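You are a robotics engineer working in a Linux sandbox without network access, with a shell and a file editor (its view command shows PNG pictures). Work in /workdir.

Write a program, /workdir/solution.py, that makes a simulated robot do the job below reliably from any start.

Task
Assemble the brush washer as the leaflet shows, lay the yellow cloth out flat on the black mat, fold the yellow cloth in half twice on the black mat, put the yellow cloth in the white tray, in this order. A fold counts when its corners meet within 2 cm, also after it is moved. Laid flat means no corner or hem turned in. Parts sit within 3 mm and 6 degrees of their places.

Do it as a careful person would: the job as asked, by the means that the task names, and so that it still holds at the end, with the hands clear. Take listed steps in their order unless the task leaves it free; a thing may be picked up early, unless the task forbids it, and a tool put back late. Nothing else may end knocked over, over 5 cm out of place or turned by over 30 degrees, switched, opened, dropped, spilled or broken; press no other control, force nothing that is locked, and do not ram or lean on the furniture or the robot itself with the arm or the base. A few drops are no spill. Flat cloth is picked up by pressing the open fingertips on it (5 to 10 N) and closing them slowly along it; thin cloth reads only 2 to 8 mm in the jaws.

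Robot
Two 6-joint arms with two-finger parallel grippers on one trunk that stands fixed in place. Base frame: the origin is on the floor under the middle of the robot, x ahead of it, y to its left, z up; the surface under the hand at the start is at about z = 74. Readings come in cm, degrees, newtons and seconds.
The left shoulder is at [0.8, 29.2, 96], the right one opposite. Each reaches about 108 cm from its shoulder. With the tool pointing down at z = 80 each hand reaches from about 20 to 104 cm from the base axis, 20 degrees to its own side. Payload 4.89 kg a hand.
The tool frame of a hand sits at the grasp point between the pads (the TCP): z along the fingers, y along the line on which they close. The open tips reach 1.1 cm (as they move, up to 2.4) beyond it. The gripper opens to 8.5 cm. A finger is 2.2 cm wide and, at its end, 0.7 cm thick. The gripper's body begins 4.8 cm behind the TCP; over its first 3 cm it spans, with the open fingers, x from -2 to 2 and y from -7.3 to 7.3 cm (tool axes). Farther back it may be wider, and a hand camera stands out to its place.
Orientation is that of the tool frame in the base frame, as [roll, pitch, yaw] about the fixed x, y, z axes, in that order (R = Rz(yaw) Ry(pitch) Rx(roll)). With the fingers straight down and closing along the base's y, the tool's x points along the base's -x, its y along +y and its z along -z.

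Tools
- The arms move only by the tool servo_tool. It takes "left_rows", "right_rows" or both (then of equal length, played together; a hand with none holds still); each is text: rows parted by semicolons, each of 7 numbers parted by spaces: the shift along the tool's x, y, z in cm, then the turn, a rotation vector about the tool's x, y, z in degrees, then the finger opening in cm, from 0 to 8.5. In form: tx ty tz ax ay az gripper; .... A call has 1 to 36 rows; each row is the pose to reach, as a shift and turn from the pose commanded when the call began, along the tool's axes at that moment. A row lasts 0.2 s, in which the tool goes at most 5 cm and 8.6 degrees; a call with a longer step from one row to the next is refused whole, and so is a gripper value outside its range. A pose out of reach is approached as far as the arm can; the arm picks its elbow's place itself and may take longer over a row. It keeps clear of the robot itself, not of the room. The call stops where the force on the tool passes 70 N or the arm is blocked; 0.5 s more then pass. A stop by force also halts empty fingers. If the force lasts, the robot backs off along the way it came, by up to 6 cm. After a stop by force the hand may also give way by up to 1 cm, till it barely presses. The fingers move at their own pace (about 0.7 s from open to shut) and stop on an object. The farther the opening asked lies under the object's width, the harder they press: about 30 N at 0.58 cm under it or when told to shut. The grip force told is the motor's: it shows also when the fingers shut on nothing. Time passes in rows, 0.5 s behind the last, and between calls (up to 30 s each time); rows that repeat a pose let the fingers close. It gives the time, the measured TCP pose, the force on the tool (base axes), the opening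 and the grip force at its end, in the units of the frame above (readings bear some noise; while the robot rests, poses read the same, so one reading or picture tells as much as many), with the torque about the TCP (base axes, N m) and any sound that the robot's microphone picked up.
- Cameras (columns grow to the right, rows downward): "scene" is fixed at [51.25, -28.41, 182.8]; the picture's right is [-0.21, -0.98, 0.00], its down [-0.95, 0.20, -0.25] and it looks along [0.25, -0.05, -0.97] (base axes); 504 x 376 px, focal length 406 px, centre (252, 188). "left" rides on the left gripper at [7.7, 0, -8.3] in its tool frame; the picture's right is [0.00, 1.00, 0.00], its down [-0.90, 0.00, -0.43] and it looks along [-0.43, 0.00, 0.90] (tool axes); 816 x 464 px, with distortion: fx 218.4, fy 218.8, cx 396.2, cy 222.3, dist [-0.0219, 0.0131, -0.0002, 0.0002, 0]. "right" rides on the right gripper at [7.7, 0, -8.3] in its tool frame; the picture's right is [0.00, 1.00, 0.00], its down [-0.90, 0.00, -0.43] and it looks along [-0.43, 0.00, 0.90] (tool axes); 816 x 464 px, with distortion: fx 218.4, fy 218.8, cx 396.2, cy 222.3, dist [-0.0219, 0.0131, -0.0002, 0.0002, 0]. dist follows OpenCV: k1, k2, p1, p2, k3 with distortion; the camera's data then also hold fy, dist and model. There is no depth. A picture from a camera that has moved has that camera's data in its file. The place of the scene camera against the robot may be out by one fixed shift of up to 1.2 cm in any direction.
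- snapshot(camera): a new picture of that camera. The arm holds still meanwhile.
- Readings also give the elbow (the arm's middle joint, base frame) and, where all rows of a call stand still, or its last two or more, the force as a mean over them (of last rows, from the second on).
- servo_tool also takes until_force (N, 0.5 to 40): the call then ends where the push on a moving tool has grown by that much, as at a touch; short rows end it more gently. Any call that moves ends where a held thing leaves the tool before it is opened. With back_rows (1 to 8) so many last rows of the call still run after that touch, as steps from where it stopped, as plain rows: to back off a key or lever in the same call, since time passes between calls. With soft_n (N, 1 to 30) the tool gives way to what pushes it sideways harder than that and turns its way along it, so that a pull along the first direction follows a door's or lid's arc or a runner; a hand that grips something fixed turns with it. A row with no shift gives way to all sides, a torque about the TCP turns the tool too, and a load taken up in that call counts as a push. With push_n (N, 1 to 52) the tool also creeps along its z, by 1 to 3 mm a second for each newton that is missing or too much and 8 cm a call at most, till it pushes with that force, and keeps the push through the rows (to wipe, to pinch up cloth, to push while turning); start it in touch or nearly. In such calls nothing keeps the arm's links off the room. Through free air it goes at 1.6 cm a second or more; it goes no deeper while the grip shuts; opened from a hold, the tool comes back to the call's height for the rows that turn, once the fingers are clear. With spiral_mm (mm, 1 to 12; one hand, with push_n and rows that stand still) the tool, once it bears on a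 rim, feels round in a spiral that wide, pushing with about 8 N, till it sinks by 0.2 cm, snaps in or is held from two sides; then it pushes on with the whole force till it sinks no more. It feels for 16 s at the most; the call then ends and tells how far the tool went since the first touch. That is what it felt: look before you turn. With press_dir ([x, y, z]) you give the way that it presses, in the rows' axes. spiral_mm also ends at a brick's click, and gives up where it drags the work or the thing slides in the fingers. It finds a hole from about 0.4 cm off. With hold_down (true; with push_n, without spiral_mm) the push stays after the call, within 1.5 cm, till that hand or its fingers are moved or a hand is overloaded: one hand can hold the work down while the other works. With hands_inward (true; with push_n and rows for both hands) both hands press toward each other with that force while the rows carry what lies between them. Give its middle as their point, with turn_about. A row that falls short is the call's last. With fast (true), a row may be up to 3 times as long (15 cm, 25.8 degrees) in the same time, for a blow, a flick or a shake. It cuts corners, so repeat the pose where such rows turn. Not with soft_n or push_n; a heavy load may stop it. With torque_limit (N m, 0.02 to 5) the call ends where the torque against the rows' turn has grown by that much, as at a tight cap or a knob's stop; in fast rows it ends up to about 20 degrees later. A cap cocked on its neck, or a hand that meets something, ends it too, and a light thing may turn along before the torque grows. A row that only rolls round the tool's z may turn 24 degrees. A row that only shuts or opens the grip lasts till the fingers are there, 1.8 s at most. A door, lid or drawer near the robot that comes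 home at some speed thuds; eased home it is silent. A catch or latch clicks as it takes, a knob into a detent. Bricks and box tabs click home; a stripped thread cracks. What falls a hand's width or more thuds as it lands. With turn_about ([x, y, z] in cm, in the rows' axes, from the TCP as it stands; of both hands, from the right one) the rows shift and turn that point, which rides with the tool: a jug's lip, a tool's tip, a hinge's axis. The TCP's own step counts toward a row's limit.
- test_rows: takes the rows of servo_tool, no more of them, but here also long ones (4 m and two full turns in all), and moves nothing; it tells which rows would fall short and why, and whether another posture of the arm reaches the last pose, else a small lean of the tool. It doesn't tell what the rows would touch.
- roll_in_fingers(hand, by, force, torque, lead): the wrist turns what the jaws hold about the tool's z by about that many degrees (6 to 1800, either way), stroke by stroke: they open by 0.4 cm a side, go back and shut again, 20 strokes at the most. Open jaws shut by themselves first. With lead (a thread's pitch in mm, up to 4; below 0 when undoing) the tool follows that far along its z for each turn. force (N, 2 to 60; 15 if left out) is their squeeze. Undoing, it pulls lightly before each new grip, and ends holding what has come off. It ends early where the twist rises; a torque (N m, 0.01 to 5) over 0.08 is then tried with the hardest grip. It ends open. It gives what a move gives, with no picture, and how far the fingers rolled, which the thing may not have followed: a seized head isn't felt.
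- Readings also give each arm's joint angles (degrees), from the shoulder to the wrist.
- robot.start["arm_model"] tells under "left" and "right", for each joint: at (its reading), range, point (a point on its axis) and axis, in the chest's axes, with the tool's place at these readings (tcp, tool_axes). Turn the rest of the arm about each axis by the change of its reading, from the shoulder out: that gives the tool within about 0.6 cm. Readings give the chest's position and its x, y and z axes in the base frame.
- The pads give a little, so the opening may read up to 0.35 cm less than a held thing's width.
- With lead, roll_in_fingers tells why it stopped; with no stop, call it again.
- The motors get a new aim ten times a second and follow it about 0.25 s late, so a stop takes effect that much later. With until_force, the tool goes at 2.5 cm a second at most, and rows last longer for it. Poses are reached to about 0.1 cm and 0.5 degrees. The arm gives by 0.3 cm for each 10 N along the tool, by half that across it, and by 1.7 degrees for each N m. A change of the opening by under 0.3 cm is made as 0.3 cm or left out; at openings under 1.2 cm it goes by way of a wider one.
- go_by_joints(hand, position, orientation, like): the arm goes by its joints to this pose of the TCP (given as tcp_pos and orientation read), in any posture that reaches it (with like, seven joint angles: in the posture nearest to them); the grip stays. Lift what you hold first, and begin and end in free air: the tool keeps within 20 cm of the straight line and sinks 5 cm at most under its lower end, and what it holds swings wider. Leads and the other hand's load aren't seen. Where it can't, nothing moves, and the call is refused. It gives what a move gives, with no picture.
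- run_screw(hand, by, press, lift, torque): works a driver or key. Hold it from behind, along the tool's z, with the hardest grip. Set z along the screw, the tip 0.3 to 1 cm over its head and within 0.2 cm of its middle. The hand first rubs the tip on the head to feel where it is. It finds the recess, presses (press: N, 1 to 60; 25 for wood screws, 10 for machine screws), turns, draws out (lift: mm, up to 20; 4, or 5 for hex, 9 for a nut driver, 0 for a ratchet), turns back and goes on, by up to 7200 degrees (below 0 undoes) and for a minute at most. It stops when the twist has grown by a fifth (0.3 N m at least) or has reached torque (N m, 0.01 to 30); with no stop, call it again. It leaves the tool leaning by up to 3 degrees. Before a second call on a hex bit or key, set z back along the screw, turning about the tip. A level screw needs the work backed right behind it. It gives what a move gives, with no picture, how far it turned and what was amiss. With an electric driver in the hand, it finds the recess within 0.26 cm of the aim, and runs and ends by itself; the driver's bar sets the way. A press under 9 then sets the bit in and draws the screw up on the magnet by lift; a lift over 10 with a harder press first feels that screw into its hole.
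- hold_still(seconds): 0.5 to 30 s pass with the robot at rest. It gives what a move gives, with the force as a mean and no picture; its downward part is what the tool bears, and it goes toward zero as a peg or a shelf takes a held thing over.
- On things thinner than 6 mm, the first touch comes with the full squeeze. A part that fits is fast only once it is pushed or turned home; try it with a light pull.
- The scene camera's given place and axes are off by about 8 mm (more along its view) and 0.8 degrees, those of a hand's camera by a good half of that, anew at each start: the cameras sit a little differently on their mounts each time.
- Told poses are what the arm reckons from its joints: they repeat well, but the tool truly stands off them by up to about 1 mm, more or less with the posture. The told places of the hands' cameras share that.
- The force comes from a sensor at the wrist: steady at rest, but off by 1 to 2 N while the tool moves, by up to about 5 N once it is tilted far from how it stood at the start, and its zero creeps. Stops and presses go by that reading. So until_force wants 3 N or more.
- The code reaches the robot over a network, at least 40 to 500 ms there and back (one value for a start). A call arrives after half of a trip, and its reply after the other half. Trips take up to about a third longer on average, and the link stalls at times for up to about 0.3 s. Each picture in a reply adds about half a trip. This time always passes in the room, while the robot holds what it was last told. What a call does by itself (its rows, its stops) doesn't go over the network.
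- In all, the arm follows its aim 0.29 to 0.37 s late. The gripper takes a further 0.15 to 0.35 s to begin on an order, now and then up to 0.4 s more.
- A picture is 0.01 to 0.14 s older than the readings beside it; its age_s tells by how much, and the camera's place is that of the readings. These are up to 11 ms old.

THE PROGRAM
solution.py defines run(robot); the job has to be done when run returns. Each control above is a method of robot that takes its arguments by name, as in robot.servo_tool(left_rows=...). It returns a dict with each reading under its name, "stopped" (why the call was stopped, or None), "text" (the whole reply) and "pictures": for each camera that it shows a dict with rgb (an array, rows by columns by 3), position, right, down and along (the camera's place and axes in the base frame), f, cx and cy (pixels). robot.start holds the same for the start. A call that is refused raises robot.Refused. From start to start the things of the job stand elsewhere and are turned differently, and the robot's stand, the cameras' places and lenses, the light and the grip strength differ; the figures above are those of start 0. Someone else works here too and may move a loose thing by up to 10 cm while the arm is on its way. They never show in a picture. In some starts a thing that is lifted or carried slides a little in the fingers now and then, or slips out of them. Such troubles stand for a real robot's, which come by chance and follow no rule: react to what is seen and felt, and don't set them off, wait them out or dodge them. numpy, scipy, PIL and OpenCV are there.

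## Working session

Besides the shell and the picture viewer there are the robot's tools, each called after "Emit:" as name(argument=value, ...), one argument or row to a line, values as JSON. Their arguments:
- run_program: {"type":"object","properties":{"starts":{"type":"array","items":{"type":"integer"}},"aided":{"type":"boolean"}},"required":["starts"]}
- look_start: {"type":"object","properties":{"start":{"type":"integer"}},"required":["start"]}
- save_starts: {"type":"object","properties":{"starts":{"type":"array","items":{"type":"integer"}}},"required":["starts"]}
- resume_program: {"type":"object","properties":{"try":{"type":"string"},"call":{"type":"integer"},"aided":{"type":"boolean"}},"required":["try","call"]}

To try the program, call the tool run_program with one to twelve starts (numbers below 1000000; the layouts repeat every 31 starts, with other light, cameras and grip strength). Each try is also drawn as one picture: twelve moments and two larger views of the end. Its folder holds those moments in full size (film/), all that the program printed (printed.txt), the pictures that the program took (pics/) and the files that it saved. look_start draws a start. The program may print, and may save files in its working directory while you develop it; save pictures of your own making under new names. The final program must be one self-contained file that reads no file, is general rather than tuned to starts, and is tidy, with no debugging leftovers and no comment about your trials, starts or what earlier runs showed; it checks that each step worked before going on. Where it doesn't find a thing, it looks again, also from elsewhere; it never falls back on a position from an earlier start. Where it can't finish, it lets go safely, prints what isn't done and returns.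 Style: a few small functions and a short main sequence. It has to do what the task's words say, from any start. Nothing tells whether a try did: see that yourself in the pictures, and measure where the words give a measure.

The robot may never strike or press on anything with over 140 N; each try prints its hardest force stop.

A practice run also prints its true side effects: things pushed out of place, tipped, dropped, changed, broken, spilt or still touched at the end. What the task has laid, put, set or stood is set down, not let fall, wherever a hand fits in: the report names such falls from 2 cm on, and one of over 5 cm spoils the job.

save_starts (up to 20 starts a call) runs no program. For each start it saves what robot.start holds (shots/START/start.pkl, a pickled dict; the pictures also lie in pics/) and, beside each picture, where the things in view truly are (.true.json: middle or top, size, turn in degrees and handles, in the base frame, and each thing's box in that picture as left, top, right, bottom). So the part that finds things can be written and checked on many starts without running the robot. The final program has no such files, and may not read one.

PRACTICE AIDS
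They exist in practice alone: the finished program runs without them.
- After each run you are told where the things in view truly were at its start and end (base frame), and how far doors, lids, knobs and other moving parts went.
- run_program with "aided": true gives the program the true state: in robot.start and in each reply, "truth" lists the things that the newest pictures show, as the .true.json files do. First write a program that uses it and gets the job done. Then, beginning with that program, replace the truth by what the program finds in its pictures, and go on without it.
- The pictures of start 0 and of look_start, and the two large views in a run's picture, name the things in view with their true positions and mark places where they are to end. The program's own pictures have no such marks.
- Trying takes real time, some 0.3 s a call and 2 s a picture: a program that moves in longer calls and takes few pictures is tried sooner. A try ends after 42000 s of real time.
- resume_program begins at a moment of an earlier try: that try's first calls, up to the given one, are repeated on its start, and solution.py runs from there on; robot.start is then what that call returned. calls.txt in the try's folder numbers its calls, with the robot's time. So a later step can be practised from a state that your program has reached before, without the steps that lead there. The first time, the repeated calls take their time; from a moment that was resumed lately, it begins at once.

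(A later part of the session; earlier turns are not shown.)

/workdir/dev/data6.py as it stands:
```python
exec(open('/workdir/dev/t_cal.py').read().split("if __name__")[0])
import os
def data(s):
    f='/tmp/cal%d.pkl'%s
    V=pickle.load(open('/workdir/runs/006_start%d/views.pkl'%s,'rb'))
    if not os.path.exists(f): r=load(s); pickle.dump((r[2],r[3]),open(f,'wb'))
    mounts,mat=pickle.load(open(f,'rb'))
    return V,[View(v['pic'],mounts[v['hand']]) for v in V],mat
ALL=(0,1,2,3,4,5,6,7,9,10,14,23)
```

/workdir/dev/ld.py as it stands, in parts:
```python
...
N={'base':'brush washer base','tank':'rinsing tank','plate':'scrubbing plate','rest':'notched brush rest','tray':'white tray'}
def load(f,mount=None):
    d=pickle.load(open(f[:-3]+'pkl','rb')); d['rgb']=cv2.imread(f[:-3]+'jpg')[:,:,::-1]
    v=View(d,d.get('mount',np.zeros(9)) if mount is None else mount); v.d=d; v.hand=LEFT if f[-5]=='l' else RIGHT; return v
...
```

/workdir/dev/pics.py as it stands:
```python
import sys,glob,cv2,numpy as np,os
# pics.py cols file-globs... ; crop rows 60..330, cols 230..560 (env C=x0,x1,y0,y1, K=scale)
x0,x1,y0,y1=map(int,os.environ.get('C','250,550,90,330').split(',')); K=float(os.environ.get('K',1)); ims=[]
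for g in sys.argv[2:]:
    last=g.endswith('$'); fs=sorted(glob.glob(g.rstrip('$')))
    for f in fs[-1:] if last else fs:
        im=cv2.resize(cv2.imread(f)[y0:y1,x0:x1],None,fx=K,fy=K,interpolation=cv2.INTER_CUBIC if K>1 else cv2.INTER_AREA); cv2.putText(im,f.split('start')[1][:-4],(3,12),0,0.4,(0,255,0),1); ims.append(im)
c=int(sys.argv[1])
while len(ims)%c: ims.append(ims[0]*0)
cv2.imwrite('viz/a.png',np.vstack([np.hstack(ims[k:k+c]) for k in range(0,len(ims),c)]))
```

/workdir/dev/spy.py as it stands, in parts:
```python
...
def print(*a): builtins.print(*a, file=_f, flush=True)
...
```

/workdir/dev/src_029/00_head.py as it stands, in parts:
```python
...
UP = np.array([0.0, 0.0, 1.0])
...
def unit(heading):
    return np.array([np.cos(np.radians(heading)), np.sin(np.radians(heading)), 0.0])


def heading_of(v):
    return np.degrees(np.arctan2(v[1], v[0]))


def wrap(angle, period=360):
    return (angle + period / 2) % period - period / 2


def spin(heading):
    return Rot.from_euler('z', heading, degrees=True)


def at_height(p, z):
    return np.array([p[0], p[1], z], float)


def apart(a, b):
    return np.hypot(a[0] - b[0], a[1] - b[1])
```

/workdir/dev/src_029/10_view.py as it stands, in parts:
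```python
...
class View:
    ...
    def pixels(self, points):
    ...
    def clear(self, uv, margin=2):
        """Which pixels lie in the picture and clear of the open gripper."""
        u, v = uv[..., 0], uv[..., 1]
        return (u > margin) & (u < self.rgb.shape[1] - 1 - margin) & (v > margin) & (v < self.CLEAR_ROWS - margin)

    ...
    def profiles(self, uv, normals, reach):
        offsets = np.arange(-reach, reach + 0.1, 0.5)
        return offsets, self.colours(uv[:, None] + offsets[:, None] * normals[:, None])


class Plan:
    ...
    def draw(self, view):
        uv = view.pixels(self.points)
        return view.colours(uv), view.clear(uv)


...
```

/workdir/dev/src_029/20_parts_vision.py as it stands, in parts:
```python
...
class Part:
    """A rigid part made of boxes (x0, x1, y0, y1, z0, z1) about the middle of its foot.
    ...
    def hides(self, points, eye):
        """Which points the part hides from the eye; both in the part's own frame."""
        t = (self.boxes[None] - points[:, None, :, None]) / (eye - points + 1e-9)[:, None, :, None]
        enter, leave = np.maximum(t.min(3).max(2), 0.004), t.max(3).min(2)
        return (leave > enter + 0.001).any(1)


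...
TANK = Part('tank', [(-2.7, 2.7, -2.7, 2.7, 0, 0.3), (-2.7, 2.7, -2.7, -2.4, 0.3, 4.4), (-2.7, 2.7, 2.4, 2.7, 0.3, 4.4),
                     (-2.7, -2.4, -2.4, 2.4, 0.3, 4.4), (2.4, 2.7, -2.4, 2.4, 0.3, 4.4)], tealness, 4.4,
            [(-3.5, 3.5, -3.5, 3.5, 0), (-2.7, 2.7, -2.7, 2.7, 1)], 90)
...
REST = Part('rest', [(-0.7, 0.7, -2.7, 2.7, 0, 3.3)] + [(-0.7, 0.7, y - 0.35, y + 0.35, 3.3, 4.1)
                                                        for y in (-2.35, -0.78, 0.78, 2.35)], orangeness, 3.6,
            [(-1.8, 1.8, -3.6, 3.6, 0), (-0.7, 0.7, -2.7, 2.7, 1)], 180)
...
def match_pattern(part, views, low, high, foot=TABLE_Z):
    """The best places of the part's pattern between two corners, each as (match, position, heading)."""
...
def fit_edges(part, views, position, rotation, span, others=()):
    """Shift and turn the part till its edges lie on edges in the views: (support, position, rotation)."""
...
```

```bash
cd /workdir && ls runs/023_start4/ | head -30; head -40 runs/023_start4/log.txt | cut -c1-200; echo; head -30 runs/023_start14/log.txt | cut -c1-200; cat dev/ld.py; cat dev/t_parts.py | head -40; C=150,650,40,300 python3 dev/pics.py 3 'runs/023_start4/03[2-7]*.jpg' 'runs/023_start14/02[89]*.jpg' 'runs/023_start14/03[0-3]*.jpg'
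```

```text
000_start_r.jpg
000_start_r.pkl
001_start_r.jpg
001_start_r.pkl
002_start_r.jpg
002_start_r.pkl
003_start_r.jpg
003_start_r.pkl
004_start_r.jpg
004_start_r.pkl
005_start_r.jpg
005_start_r.pkl
006_start_l.jpg
006_start_l.pkl
007_start_l.jpg
007_start_l.pkl
008_start_l.jpg
008_start_l.pkl
009_start_l.jpg
009_start_l.pkl
010_start_l.jpg
010_start_l.pkl
011_start_r.jpg
011_start_r.pkl
012_start_r.jpg
012_start_r.pkl
013_start_r.jpg
013_start_r.pkl
014_start_l.jpg
014_start_l.pkl
HEM 0.6 DRAW 6.5 TAP (1.0, 1.2) FORCE False
Trying again: the plate has moved
   STOP #98 stopped in row 9 (left hand): the held thing left the tool; the commanded pose is now the measured one
Trying again: stopped in row 9 (left hand): the held thing left the tool; the commanded pose is now the measured one
Trying again: the rest has moved
Trying again: the rest was not gripped
Trying again: the rest was not gripped
Trying again: the rest has moved
Trying again: the rest was not gripped
Trying again: the rest has moved
Trying again: the rest has moved
Trying again: the rest was not gripped
Trying again: the rest has moved
Trying again: the rest has moved
The job is not done: the brush washer is not fully assembled
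tank[0.1 0.  0. ] 0 t0 plate[0.1 0.  0.1] 0 t0 rest[-19.33  -1.6   -2.35] -34 t90

HEM 0.6 DRAW 6.5 TAP (3.1, 1.2) FORCE False
   STOP #35 stopped in row 7 (right hand): the held thing left the tool; the commanded pose is now the measured one
Trying again: stopped in row 7 (right hand): the held thing left the tool; the commanded pose is now the measured one
   spiral:  [] stopped in row 3 (right hand): it sank and bears again, or is held from two sides; the commanded pose is now the measured one
   STOP #94 stopped in row 9 (right hand): the held thing left the tool; the commanded pose is now the measured one
Trying again: stopped in row 9 (right hand): the held thing left the tool; the commanded pose is now the measured one
Trying again: the rest has moved
Trying again: the rest has moved
Trying again: the fingers met something at the rest
Trying again: the fingers met something at the rest
Trying again: the fingers met something at the rest
Trying again: the rest has moved
Trying again: the fingers met something at the rest
Trying again: the rest has moved
Trying again: the fingers met something at the rest
Trying again: the rest has moved
The job is not done: the brush washer is not fully assembled
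tank[ 0.02 -0.14  0.  ] 0 t0 plate[ 0.02 -0.14  0.1 ] 0 t0 rest[-15.28 -20.01  -0.35] 31 t90
import sys,pickle,glob,time,os,numpy as np
exec(''.join(open(f).read() for f in sorted(glob.glob('/workdir/src/[0-8]*.py'))))
np.set_printoptions(precision=2,suppress=True,linewidth=200)
N={'base':'brush washer base','tank':'rinsing tank','plate':'scrubbing plate','rest':'notched brush rest','tray':'white tray'}
def load(f,mount=None):
    d=pickle.load(open(f[:-3]+'pkl','rb')); d['rgb']=cv2.imread(f[:-3]+'jpg')[:,:,::-1]
    v=View(d,d.get('mount',np.zeros(9)) if mount is None else mount); v.d=d; v.hand=LEFT if f[-5]=='l' else RIGHT; return v
def true(v,part):
    t=v.d['truth'][N[part.name]]; return part,np.array(t['centre'])-[0,0,part.size[2]/2],spin(t['yaw'])
exec(open('/workdir/dev/data6.py').read())
N={'base':'brush washer base','tank':'rinsing tank','plate':'scrubbing plate','rest':'notched brush rest'}
sel=eval(sys.argv[1])
for s in ALL:
    V,views,mat=data(s); out='%2d'%s; t0=time.time()
    oth=[]
    for part in (TANK,REST,BASE,PLATE):
        t=[t for i in sel for t in V[i]['truth'] if t['name']==N[part.name]]
        if not t: out+=' | none'; continue
        t=t[-1]; vs=[views[i] for i in sel]
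        sup,q,R=find_part(part,vs,(58,-17),(100,16),oth)
        if q is None: out+=' | lost'; continue
        b=heading_of(R.apply([1,0,0]))
        if sup>0.55: oth.append((part,q,R))
        out+=' | %s %.2f %5.2f %5.2f %4.1f'%(part.name[0],sup,*(q-t['centre'])[:2],wrap(b-t['yaw'],part.symmetry))
    print(out,'%.1fs'%(time.time()-t0))
```

View /workdir/viz/a.png

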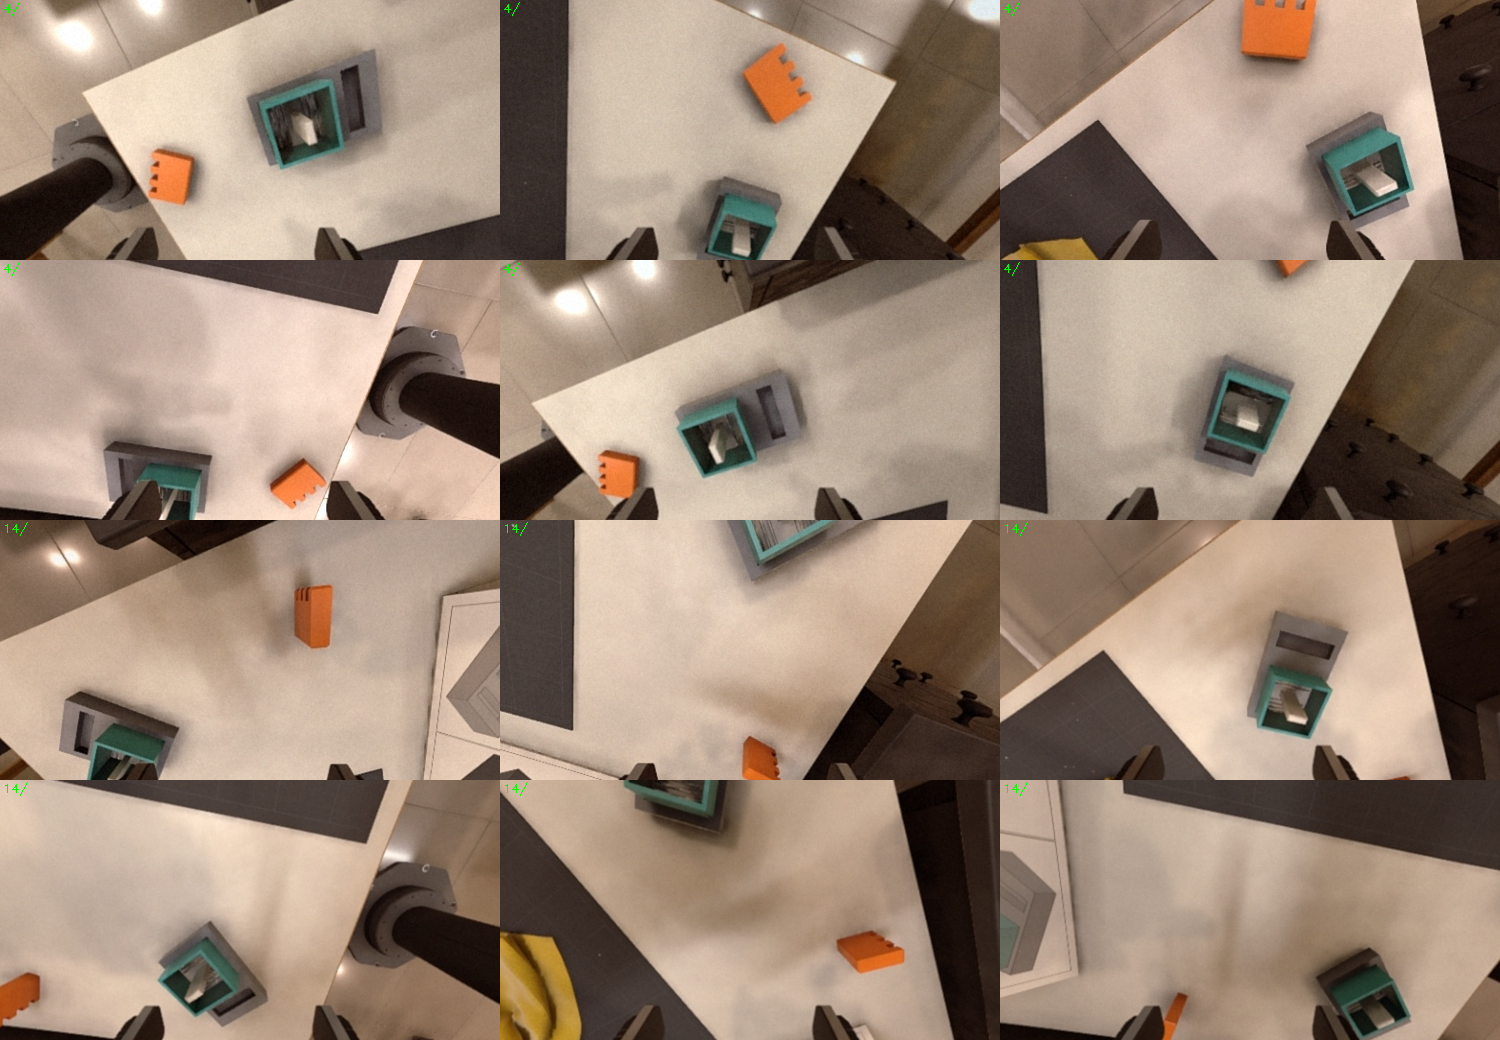

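```bash
cd /workdir && for r in 010 011 023; do for d in runs/${r}_start*; do n=$(grep -c 'STOP.*left the tool' $d/log.txt); echo "== $d"; grep -B2 -A3 'Trying again.*left the tool\|move FAILED.*left the tool' $d/log.txt | cut -c1-170 | head -24; done; done 2>/dev/null | grep -v '^--' | head -120
```

```text
== runs/010_start10
== runs/010_start13
== runs/010_start14
== runs/010_start2
== runs/010_start20
== runs/010_start21
== runs/010_start24
== runs/010_start25
== runs/010_start3
== runs/010_start30
== runs/010_start4
#55 t139 pick ('plate[ 0.05 -0.14  0.  ] 0.4 t0', 0.6)
   STOP #56 stopped in row 5 (left hand): the held thing left the tool; the commanded pose is now the measured one
#56 t141 move FAILED stopped in row 5 (left hand): the held thing left the tool; the commanded pose is now the measured one
CRASH =2)
    ~~~~~~~~~~~^^^^^^^^^^^^^^^^^^^^^^^^^^^^^^^^^^^^^^^^^^^^^^^^^^^^^^^^^^^
  File "solution.py", line 304, in go
== runs/010_start6
== runs/011_start10
== runs/011_start13
== runs/011_start14
   STOP #205 stopped in row 23 (left hand): the held thing left the tool; the commanded pose is now the measured one
#205 t454 spread FAILED stopped in row 23 (left hand): the held thing left the tool; the commanded pose is now the measured one
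Trying again: stopped in row 23 (left hand): the held thing left the tool; the commanded pose is now the measured one
   rel N  | c3[1.3 0.1 2.4] =>  | 2.0,-1.4,2.4
#211 t468 look open 0.25 area 0.27 sides [14.1 14.1 20.8  7.4] diag [21. 19.] z [1.1 0.1 0.1 2.4]
#217 t477 pinch_once r w0.20 c0[-1.   0.1 -0.1] c1[-0.3  0.8 -1.1]
== runs/011_start2
   STOP #153 stopped in row 23 (left hand): the held thing left the tool; the commanded pose is now the measured one
#153 t383 spread FAILED stopped in row 23 (left hand): the held thing left the tool; the commanded pose is now the measured one
Trying again: stopped in row 23 (left hand): the held thing left the tool; the commanded pose is now the measured one
   rel N  | c3[1.  0.1 1.7] =>  | 1.8,-1.0,1.0
#159 t398 look open 0.28 area 0.30 sides [19.3  6.2 15.3 20.3] diag [20.8 20. ] z [0.1 0.1 1.2 1. ]
#165 t409 pinch_once r w0.20 c0[-3.3 -0.5 -0.2] c1[-3.3 -2.1 -1.2]
   STOP #260 stopped in row 22 (left hand): the held thing left the tool; the commanded pose is now the measured one
#260 t638 spread FAILED stopped in row 22 (left hand): the held thing left the tool; the commanded pose is now the measured one
Trying again: stopped in row 22 (left hand): the held thing left the tool; the commanded pose is now the measured one
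   rel N  | c3[ 0.1 -0.1 -0.1] =>  | 1.6,0.3,0.1
GAVE UP the cloth is not laid out flat
== runs/011_start20
#60 t145 pick ('plate[ 0.09 -0.    0.  ] 0.4 t0', 0.6)
   STOP #61 stopped in row 7 (left hand): the held thing left the tool; the commanded pose is now the measured one
Trying again: stopped in row 7 (left hand): the held thing left the tool; the commanded pose is now the measured one
#67 t160 search plate[0.07 0.08 0.  ] -0.4 t0
#71 t172 inspect base[0.09 0.1  0.  ] 0.0 t0 p0.78 b0.93 b0.93 t0.87
#71 t172 plan ('plate', 'l', 164, 24, 0.6)
== runs/011_start21
#26 t74 pick ('base[0.1  0.05 0.  ] -0.1 t0', 6.81)
   STOP #27 stopped in row 8 (right hand): the held thing left the tool; the commanded pose is now the measured one
Trying again: stopped in row 8 (right hand): the held thing left the tool; the commanded pose is now the measured one
#33 t91 search base[-0.06  0.03  0.  ] -0.6 t0
#33 t91 plan ('base', 'r', -64, 0, 6.8)
#37 t103 pick ('base[0.01 0.03 0.  ] -0.6 t0', 6.81)
== runs/011_start24
== runs/011_start25
   STOP #248 stopped in row 23 (left hand): the held thing left the tool; the commanded pose is now the measured one
#248 t481 spread FAILED stopped in row 23 (left hand): the held thing left the tool; the commanded pose is now the measured one
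Trying again: stopped in row 23 (left hand): the held thing left the tool; the commanded pose is now the measured one
   rel N  | c3[ 1.  -0.1  2.7] =>  | 2.9,-1.1,1.0
#254 t495 look open 0.32 area 0.35 sides [20.  12.1 10.7 23.4] diag [23.4 21.1] z [0.1 0.1 1.  1. ]
#261 t510 pinch_once l w0.00 c0[-0.4 -2.9 -1. ]
== runs/011_start3
== runs/011_start30
== runs/011_start4
== runs/011_start6
== runs/023_start10
== runs/023_start13
== runs/023_start14
HEM 0.6 DRAW 6.5 TAP (3.1, 1.2) FORCE False
   STOP #35 stopped in row 7 (right hand): the held thing left the tool; the commanded pose is now the measured one
Trying again: stopped in row 7 (right hand): the held thing left the tool; the commanded pose is now the measured one
   spiral:  [] stopped in row 3 (right hand): it sank and bears again, or is held from two sides; the commanded pose is now the measured one
   STOP #94 stopped in row 9 (right hand): the held thing left the tool; the commanded pose is now the measured one
Trying again: stopped in row 9 (right hand): the held thing left the tool; the commanded pose is now the measured one
Trying again: the rest has moved
Trying again: the rest has moved
Trying again: the fingers met something at the rest
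== runs/023_start2
== runs/023_start20
== runs/023_start21
== runs/023_start24
== runs/023_start25
== runs/023_start3
== runs/023_start30
   STOP #323 stopped in row 8 (right hand): the held thing left the tool; the commanded pose is now the measured one
#323 t639 spread FAILED stopped in row 8 (right hand): the held thing left the tool; the commanded pose is now the measured one
Trying again: stopped in row 8 (right hand): the held thing left the tool; the commanded pose is now the measured one
#331 t659 put_down FAILED the left hand cannot reach [ 88. -29.  76.]
The job is not done: the left hand cannot reach [ 88. -29.  76.]
tank[0.1 0.1 0. ] 0 t0 plate[0.1 0.1 0.1] 1 t0 rest[-0.03 -0.    0.15] 0 t0
== runs/023_start4
Trying again: the plate has moved
   STOP #98 stopped in row 9 (left hand): the held thing left the tool; the commanded pose is now the measured one
Trying again: stopped in row 9 (left hand): the held thing left the tool; the commanded pose is now the measured one
Trying again: the rest has moved
Trying again: the rest was not gripped
Trying again: the rest was not gripped
== runs/023_start6
```

```bash
cd /workdir && python3 - <<'E'
import glob,pickle,numpy as np
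for r in ('010','011','023'):
  for d in sorted(glob.glob('runs/%s_start*'%r)):
    ev=set()
    for f in sorted(glob.glob(d+'/*.pkl')):
        T=pickle.load(open(f,'rb'))['truth']
        for n,t in T.items():
            if n in('brush washer base','rinsing tank','scrubbing plate','notched brush rest') and t.get('tilt',0)>4: ev.add((n,t['tilt'],round(t['centre'][2],1)))
    if ev: print(d,ev)
E
python3 -c "
import pickle
d=pickle.load(open('/workdir/runs/023_start14/030_start_r.pkl','rb')) if 0 else None
import glob
for f in sorted(glob.glob('/workdir/runs/023_start14/0[23]*.pkl'))[5:14]+sorted(glob.glob('/workdir/runs/023_start4/03*.pkl'))[:4]:
    d=pickle.load(open(f,'rb')); print(f[14:],d['call'],d['tip'].round(1),d['truth']['notched brush rest'])
"; sed -n 88,100p runs/023_start14/calls.txt | cut -c1-400
```

```text
runs/023_start14 {('notched brush rest', 90, 76.7)}
runs/023_start4 {('notched brush rest', 90, 74.7)}
023_start14/025_start_l.pkl 87 [70.8 -0.8 86. ] {'name': 'notched brush rest', 'centre': [91.4, 0.2, 76.0], 'size': [1.4, 5.4, 4.1], 'yaw': 134.0, 'tilt': 0, 'foot_top_z': [74.0, 78.1]}
023_start14/026_start_l.pkl 89 [70.9 -0.8 86. ] {'name': 'notched brush rest', 'centre': [91.4, 0.2, 76.0], 'size': [1.4, 5.4, 4.1], 'yaw': 134.0, 'tilt': 0, 'foot_top_z': [74.0, 78.1]}
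023_start14/027_start_r.pkl 91 [91.6  0.4 81.7] {'name': 'notched brush rest', 'centre': [91.4, 0.2, 76.0], 'size': [1.4, 5.4, 4.1], 'yaw': 134.0, 'tilt': 0, 'foot_top_z': [74.0, 78.1]}
023_start14/028_start_l.pkl 98 [85.8  0.5 86. ] {'name': 'notched brush rest', 'centre': [93.3, 5.0, 76.7], 'size': [1.4, 5.4, 4.1], 'yaw': 166.0, 'tilt': 90, 'foot_top_z': [74.0, 79.4]}
023_start14/029_start_l.pkl 100 [85.8  0.4 86. ] {'name': 'notched brush rest', 'centre': [93.3, 5.0, 76.7], 'size': [1.4, 5.4, 4.1], 'yaw': 166.0, 'tilt': 90, 'foot_top_z': [74.0, 79.4]}
023_start14/030_start_r.pkl 102 [69.  -5.9 86.1] {'name': 'notched brush rest', 'centre': [93.3, 5.0, 76.7], 'size': [1.4, 5.4, 4.1], 'yaw': 166.0, 'tilt': 90, 'foot_top_z': [74.0, 79.4]}
023_start14/031_start_r.pkl 104 [68.8 -5.9 86. ] {'name': 'notched brush rest', 'centre': [93.3, 5.0, 76.7], 'size': [1.4, 5.4, 4.1], 'yaw': 166.0, 'tilt': 90, 'foot_top_z': [74.0, 79.4]}
023_start14/032_start_r.pkl 106 [86.9 -5.9 86. ] {'name': 'notched brush rest', 'centre': [93.3, 5.0, 76.7], 'size': [1.4, 5.4, 4.1], 'yaw': 166.0, 'tilt': 90, 'foot_top_z': [74.0, 79.4]}
023_start14/033_start_r.pkl 108 [86.9 -5.9 86. ] {'name': 'notched brush rest', 'centre': [93.3, 5.0, 76.7], 'size': [1.4, 5.4, 4.1], 'yaw': 166.0, 'tilt': 90, 'foot_top_z': [74.0, 79.4]}
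023_start4/030_start_l.pkl 93 [77.1  8.3 86. ] {'name': 'notched brush rest', 'centre': [61.6, 4.5, 76.0], 'size': [1.4, 5.4, 4.1], 'yaw': 134.0, 'tilt': 0, 'foot_top_z': [74.0, 78.1]}
023_start4/031_start_l.pkl 95 [61.5  4.5 81.5] {'name': 'notched brush rest', 'centre': [61.6, 4.5, 76.0], 'size': [1.4, 5.4, 4.1], 'yaw': 134.0, 'tilt': 0, 'foot_top_z': [74.0, 78.1]}
023_start4/032_start_l.pkl 102 [68.8  5.9 86. ] {'name': 'notched brush rest', 'centre': [61.0, 6.7, 74.7], 'size': [1.4, 5.4, 4.1], 'yaw': 146.0, 'tilt': 90, 'foot_top_z': [74.0, 75.4]}
023_start4/033_start_l.pkl 104 [68.9  5.9 86. ] {'name': 'notched brush rest', 'centre': [61.0, 6.7, 74.7], 'size': [1.4, 5.4, 4.1], 'yaw': 146.0, 'tilt': 90, 'foot_top_z': [74.0, 75.4]}
88 209.7 s servo_tool
89 209.8 s snapshot
90 214.8 s servo_tool
91 215.0 s snapshot
92 218.1 s servo_tool
93 220.9 s servo_tool
94 223.3 s servo_tool
95 224.7 s servo_tool
96 225.7 s servo_tool
97 230.0 s servo_tool
98 230.2 s snapshot
99 235.2 s servo_tool
100 235.4 s snapshot
```

```bash
cd /workdir && cat > dev/t_top.py <<'E'
exec(open('/workdir/dev/ld.py').read())
def toppled(part, axis):
    turn = Rot.from_euler(axis, 90, degrees=True)
    boxes = np.sort(turn.as_matrix().round() @ part.boxes, 2)
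    low, high = boxes.min((0, 2)), boxes.max((0, 2))
    foot, (x, y, z) = -at_height((low + high) / 2, low[2]), (high - low) / (2, 2, 1)
    return Part(part.name, boxes + foot[:, None], part.shade, z, [(-x - 1, x + 1, -y - 1, y + 1, 0), (-x, x, -y, y, 1)], 360), foot, turn
L={REST:[toppled(REST,'y'),toppled(REST,'x')],TANK:[toppled(TANK,'x')]}
def fp(part, views, low, high, others=()):
    found = [(0, None, None,0,0)]
    for match, position, turn in match_pattern(part, views, low, high)[:3]:
      for t in ((0,180) if part.symmetry==360 else (0,)):
        support, p, rotation = fit_edges(part, views, position, spin(turn+t), 0.8, others)
        support, p, rotation = fit_edges(part, views, p, rotation, 0.3, others)
        found.append((support * 0.7 + match * 0.3, p, rotation, support, match))
    return sorted(found, key=lambda f: -f[0])
for d in sys.argv[1:]:
    fs=sorted(glob.glob('runs/%s/0*.jpg'%d))[11:70]
    for a,b in zip(fs,fs[1:]):
        A,B=load(a),load(b)
        if A.hand!=B.hand or apart(A.d['tip'],B.d['tip'])>1 or A.d['tip'][2]<85: continue
        for part in (REST,):
            t=B.d['truth'][N[part.name]]; place=A.d['tip']
            if max(abs(np.subtract(t['centre'],place)[:2]))>15 or t['foot_top_z'][0]>74.3: continue
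            seen=[int(v.clear(v.pixels(np.array(t['centre'])))) for v in (A,B)]
            s='%s %s seen%s z%.1f'%(a[5:-12],A.hand[0],seen,t['centre'][2]-74)
            for q in [part]+[l[0] for l in L[part]]:
                F=fp(q,[A,B],place[:2]-15,place[:2]+15); f=F[0]
                s+=' | none' if f[1] is None else ' | %.2f (s%.2f m%.2f; 2nd %.2f) %s %4.0f'%(f[0],f[3],f[4],F[1][0],(f[1]-t['centre'])[:2].round(1),wrap(heading_of(f[2].apply(unit(0)))-t['yaw']))
            print(s)
E
time python3 dev/t_top.py 023_start4 023_start14
```

```text
023_start4/022 r seen[1, 1] z2.0 | 0.84 (s0.83 m0.85; 2nd 0.39) [-0.  -0.1]   -0 | 0.53 (s0.48 m0.63; 2nd 0.48) [-0.1  0.6]  178 | 0.75 (s0.74 m0.78; 2nd 0.71) [-0.4 -0.5]   -3
023_start4/032 l seen[1, 1] z0.7 | 0.54 (s0.56 m0.49; 2nd 0.38) [ 1.3 -0.7]   -3 | 0.89 (s0.89 m0.89; 2nd 0.76) [ 0.1 -0. ]   -1 | 0.61 (s0.67 m0.49; 2nd 0.60) [ 1.  -1.1]  179
023_start4/034 r seen[1, 0] z0.7 | 0.62 (s0.66 m0.51; 2nd 0.46) [ 1.2 -0.8]   -0 | 0.91 (s0.93 m0.87; 2nd 0.72) [0.1 0. ]   -1 | 0.71 (s0.76 m0.60; 2nd 0.70) [ 1.  -1.6]  176
023_start4/039 l seen[1, 1] z0.7 | 0.41 (s0.38 m0.48; 2nd 0.34) [-0.1 -0.1]  -30 | 0.89 (s0.88 m0.91; 2nd 0.85) [ 0.1 -0. ]   -1 | 0.56 (s0.61 m0.44; 2nd 0.55) [1.1 1.4]   81
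023_start4/041 r seen[1, 0] z0.7 | 0.63 (s0.67 m0.51; 2nd 0.45) [ 1.2 -0.7]   -1 | 0.89 (s0.89 m0.87; 2nd 0.74) [0.1 0. ]   -1 | 0.72 (s0.78 m0.59; 2nd 0.69) [ 1.  -1.6]  174
023_start4/046 l seen[1, 1] z0.7 | 0.36 (s0.31 m0.48; 2nd 0.35) [ 1.  -0.8]    3 | 0.90 (s0.89 m0.91; 2nd 0.85) [ 0.1 -0. ]   -1 | 0.56 (s0.54 m0.61; 2nd 0.52) [0.1 0.2]   77
023_start4/048 r seen[1, 0] z0.7 | 0.67 (s0.75 m0.51; 2nd 0.50) [ 1.2 -0.7]   -1 | 0.90 (s0.90 m0.88; 2nd 0.72) [ 0.1 -0. ]   -1 | 0.74 (s0.80 m0.59; 2nd 0.69) [ 1.1 -1.3]    3
023_start4/053 l seen[1, 1] z0.7 | 0.40 (s0.36 m0.47; 2nd 0.39) [ 0.9 -0.6]    1 | 0.90 (s0.90 m0.92; 2nd 0.86) [ 0.1 -0. ]   -1 | 0.55 (s0.53 m0.61; 2nd 0.50) [0.1 0.2]   77
023_start4/055 r seen[1, 0] z0.7 | 0.67 (s0.73 m0.51; 2nd 0.50) [ 1.2 -0.7]   -0 | 0.90 (s0.92 m0.87; 2nd 0.73) [ 0.1 -0. ]   -1 | 0.73 (s0.78 m0.59; 2nd 0.71) [ 0.9 -1.3]   -8
023_start4/060 l seen[1, 1] z0.7 | 0.38 (s0.35 m0.44; 2nd 0.37) [ 0.4 12.5]   12 | 0.90 (s0.89 m0.91; 2nd 0.86) [ 0.1 -0. ]   -1 | 0.53 (s0.50 m0.60; 2nd 0.49) [0.2 0.3]   82
023_start4/062 r seen[1, 0] z0.7 | 0.67 (s0.75 m0.51; 2nd 0.47) [ 1.2 -0.7]   -1 | 0.89 (s0.90 m0.87; 2nd 0.75) [ 0.1 -0. ]   -1 | 0.80 (s0.89 m0.59; 2nd 0.71) [ 0.9 -1.3]   -2
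023_start4/067 l seen[1, 1] z0.7 | 0.40 (s0.37 m0.48; 2nd 0.34) [ 0.9 -0.7]   -0 | 0.90 (s0.89 m0.91; 2nd 0.84) [ 0.1 -0. ]   -1 | 0.55 (s0.52 m0.61; 2nd 0.52) [0.2 0.1]   78
023_start14/011 r seen[1, 0] z2.0 | 0.48 (s0.41 m0.66; 2nd 0.00) [-1.5 -0.7]   -4 | 0.52 (s0.50 m0.57; 2nd 0.45) [ 0.9 -0.5] -179 | 0.45 (s0.37 m0.65; 2nd 0.38) [-2.4 -2.6] -173
023_start14/028 l seen[1, 0] z2.7 | 0.44 (s0.39 m0.57; 2nd 0.43) [-5.6  7.9]  -77 | 0.59 (s0.55 m0.68; 2nd 0.55) [ 1.  -0.6]  -10 | 0.86 (s0.93 m0.70; 2nd 0.80) [ 0.1 -0.2]    1
023_start14/032 r seen[1, 0] z2.7 | 0.52 (s0.51 m0.53; 2nd 0.51) [-0.5  0.5]  -40 | 0.66 (s0.63 m0.72; 2nd 0.61) [1.8 0.5]  127 | 0.88 (s1.00 m0.59; 2nd 0.78) [ 0.1 -0.2]   -2
023_start14/038 l seen[1, 0] z2.7 | 0.55 (s0.54 m0.57; 2nd 0.51) [-5.   8.1]  -75 | 0.62 (s0.62 m0.63; 2nd 0.59) [ 1.6 -1.6] -121 | 0.83 (s0.92 m0.62; 2nd 0.81) [ 0.1 -0.2]    0
023_start14/043 l seen[1, 1] z2.7 | 0.58 (s0.54 m0.68; 2nd 0.56) [0.2 0.6]    2 | 0.50 (s0.40 m0.71; 2nd 0.48) [-0.1 -1.1]   37 | 0.82 (s0.88 m0.67; 2nd 0.82) [ 0.  -0.1]    3
023_start14/048 l seen[1, 1] z2.7 | 0.66 (s0.70 m0.59; 2nd 0.56) [4.3 8. ]  -74 | 0.49 (s0.47 m0.53; 2nd 0.48) [-8.   9.4]  -79 | 0.81 (s0.86 m0.68; 2nd 0.81) [ 0.  -0.2] -179
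023_start14/053 l seen[0, 1] z2.7 | 0.45 (s0.40 m0.58; 2nd 0.45) [-8.6  8. ]  -79 | 0.69 (s0.64 m0.81; 2nd 0.57) [ 1.5 -1. ]   76 | 0.82 (s0.90 m0.62; 2nd 0.79) [ 0.  -0.1] -179
023_start14/057 r seen[1, 0] z2.7 | 0.55 (s0.57 m0.51; 2nd 0.47) [-0.5 -1.6]  -61 | 0.67 (s0.66 m0.72; 2nd 0.64) [1.2 0.3]  -60 | 0.87 (s0.99 m0.60; 2nd 0.77) [ 0.1 -0.2]   -1
023_start14/063 l seen[1, 0] z2.7 | 0.60 (s0.62 m0.57; 2nd 0.57) [-3.8  8.1]  -74 | 0.64 (s0.65 m0.61; 2nd 0.57) [ 1.2 -0.8] -104 | 0.82 (s0.91 m0.61; 2nd 0.81) [ 0.1 -0.2]    1
023_start14/068 l seen[1, 1] z2.7 | 0.57 (s0.53 m0.69; 2nd 0.50) [0.2 0.7]    1 | 0.50 (s0.49 m0.52; 2nd 0.49) [-7.9  9.4]  -76 | 0.81 (s0.87 m0.66; 2nd 0.78) [ 0. -0.] -179
real	1m35.552s
user	1m28.542s
sys	0m2.288s
```

```bash
cd /workdir && cat > dev/t_top2.py <<'E'
exec(open('/workdir/dev/t_top.py').read().split('for d in sys')[0])
def stat(part,views,position,rotation,draw=None):
    S=[]
    for view in views:
        points = rotation.apply(part.edges) + position
        shown = view.clear(view.pixels(points), 4)&~part.hides(part.edges, rotation.inv().apply(view.eye - position))
        if shown.sum()<8: continue
        uv, normals = view.normals(points[shown], rotation.apply(part.along[shown]))
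        offsets, rgb = view.profiles(uv, normals, 20)
        rgb = cv2.GaussianBlur(np.log(rgb + 15), (1, 3), 0)
        step = np.linalg.norm(rgb[:, 3:] - rgb[:, :-3], axis=2); m=step.shape[1]//2
        s=step[:,m-1:m+1].mean(1); S+=list(s)
        if draw is not None:
            c=view.pixels(position+2*UP).astype(int); im=cv2.resize(cv2.getRectSubPix(view.rgb[:,:,::-1].copy(),(91,91),(int(c[0]),int(c[1]))),None,fx=3,fy=3,interpolation=cv2.INTER_CUBIC).clip(0,255).astype(np.uint8)
            for p,k in zip(uv,s): cv2.circle(im,tuple(((p-c+45.5)*3).astype(int).tolist()),1,(0,255,0) if k>.12 else (255,0,0),-1)
            draw.append(im)
    S=np.array(S); return '%.3f %.2f %.2f'%(np.sqrt(S/(S+.5)).mean(),(S>.08).mean(),(S>.14).mean())
D=[]
for d,ks,q in (('023_start4',(32,34,39),0),('023_start14',(28,32,43,48,53,68),1)):
    for k in ks:
        A,B=[load(glob.glob('runs/%s/%03d*.jpg'%(d,i))[0]) for i in (k,k+1)]; t=B.d['truth'][N['rest']]; s='%s %d'%(d,k)
        for flip in (0,180):
            part=L[REST][q][0]; su,p,r=fit_edges(part,[A,B],at_height(t['centre'],74),spin(t['yaw']+flip),.3)
            s+=' | %.2f %s'%(su,stat(part,[A,B],p,r,D if k in(32,39,43,48) else None))
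        print(s)
while len(D)%5: D.append(D[0]*0)
cv2.imwrite('viz/a.png',np.vstack([np.hstack(D[k:k+5]) for k in range(0,len(D),5)]))
E
python3 dev/t_top2.py
```

```text
023_start4 32 | 0.88 0.613 0.99 0.91 | 0.72 0.501 0.75 0.64
023_start4 34 | 0.91 0.593 0.99 0.86 | 0.65 0.494 0.72 0.61
023_start4 39 | 0.88 0.630 0.99 0.94 | 0.82 0.530 0.80 0.76
023_start14 28 | 0.97 0.646 0.99 0.97 | 0.85 0.587 0.84 0.76
023_start14 32 | 0.99 0.651 1.00 1.00 | 0.86 0.580 0.87 0.79
023_start14 43 | 0.83 0.621 0.97 0.87 | 0.88 0.584 0.93 0.82
023_start14 48 | 0.84 0.625 0.96 0.87 | 0.87 0.582 0.92 0.80
023_start14 53 | 0.87 0.691 0.98 0.96 | 0.89 0.674 0.93 0.89
023_start14 68 | 0.83 0.622 0.97 0.88 | 0.87 0.592 0.92 0.84
```

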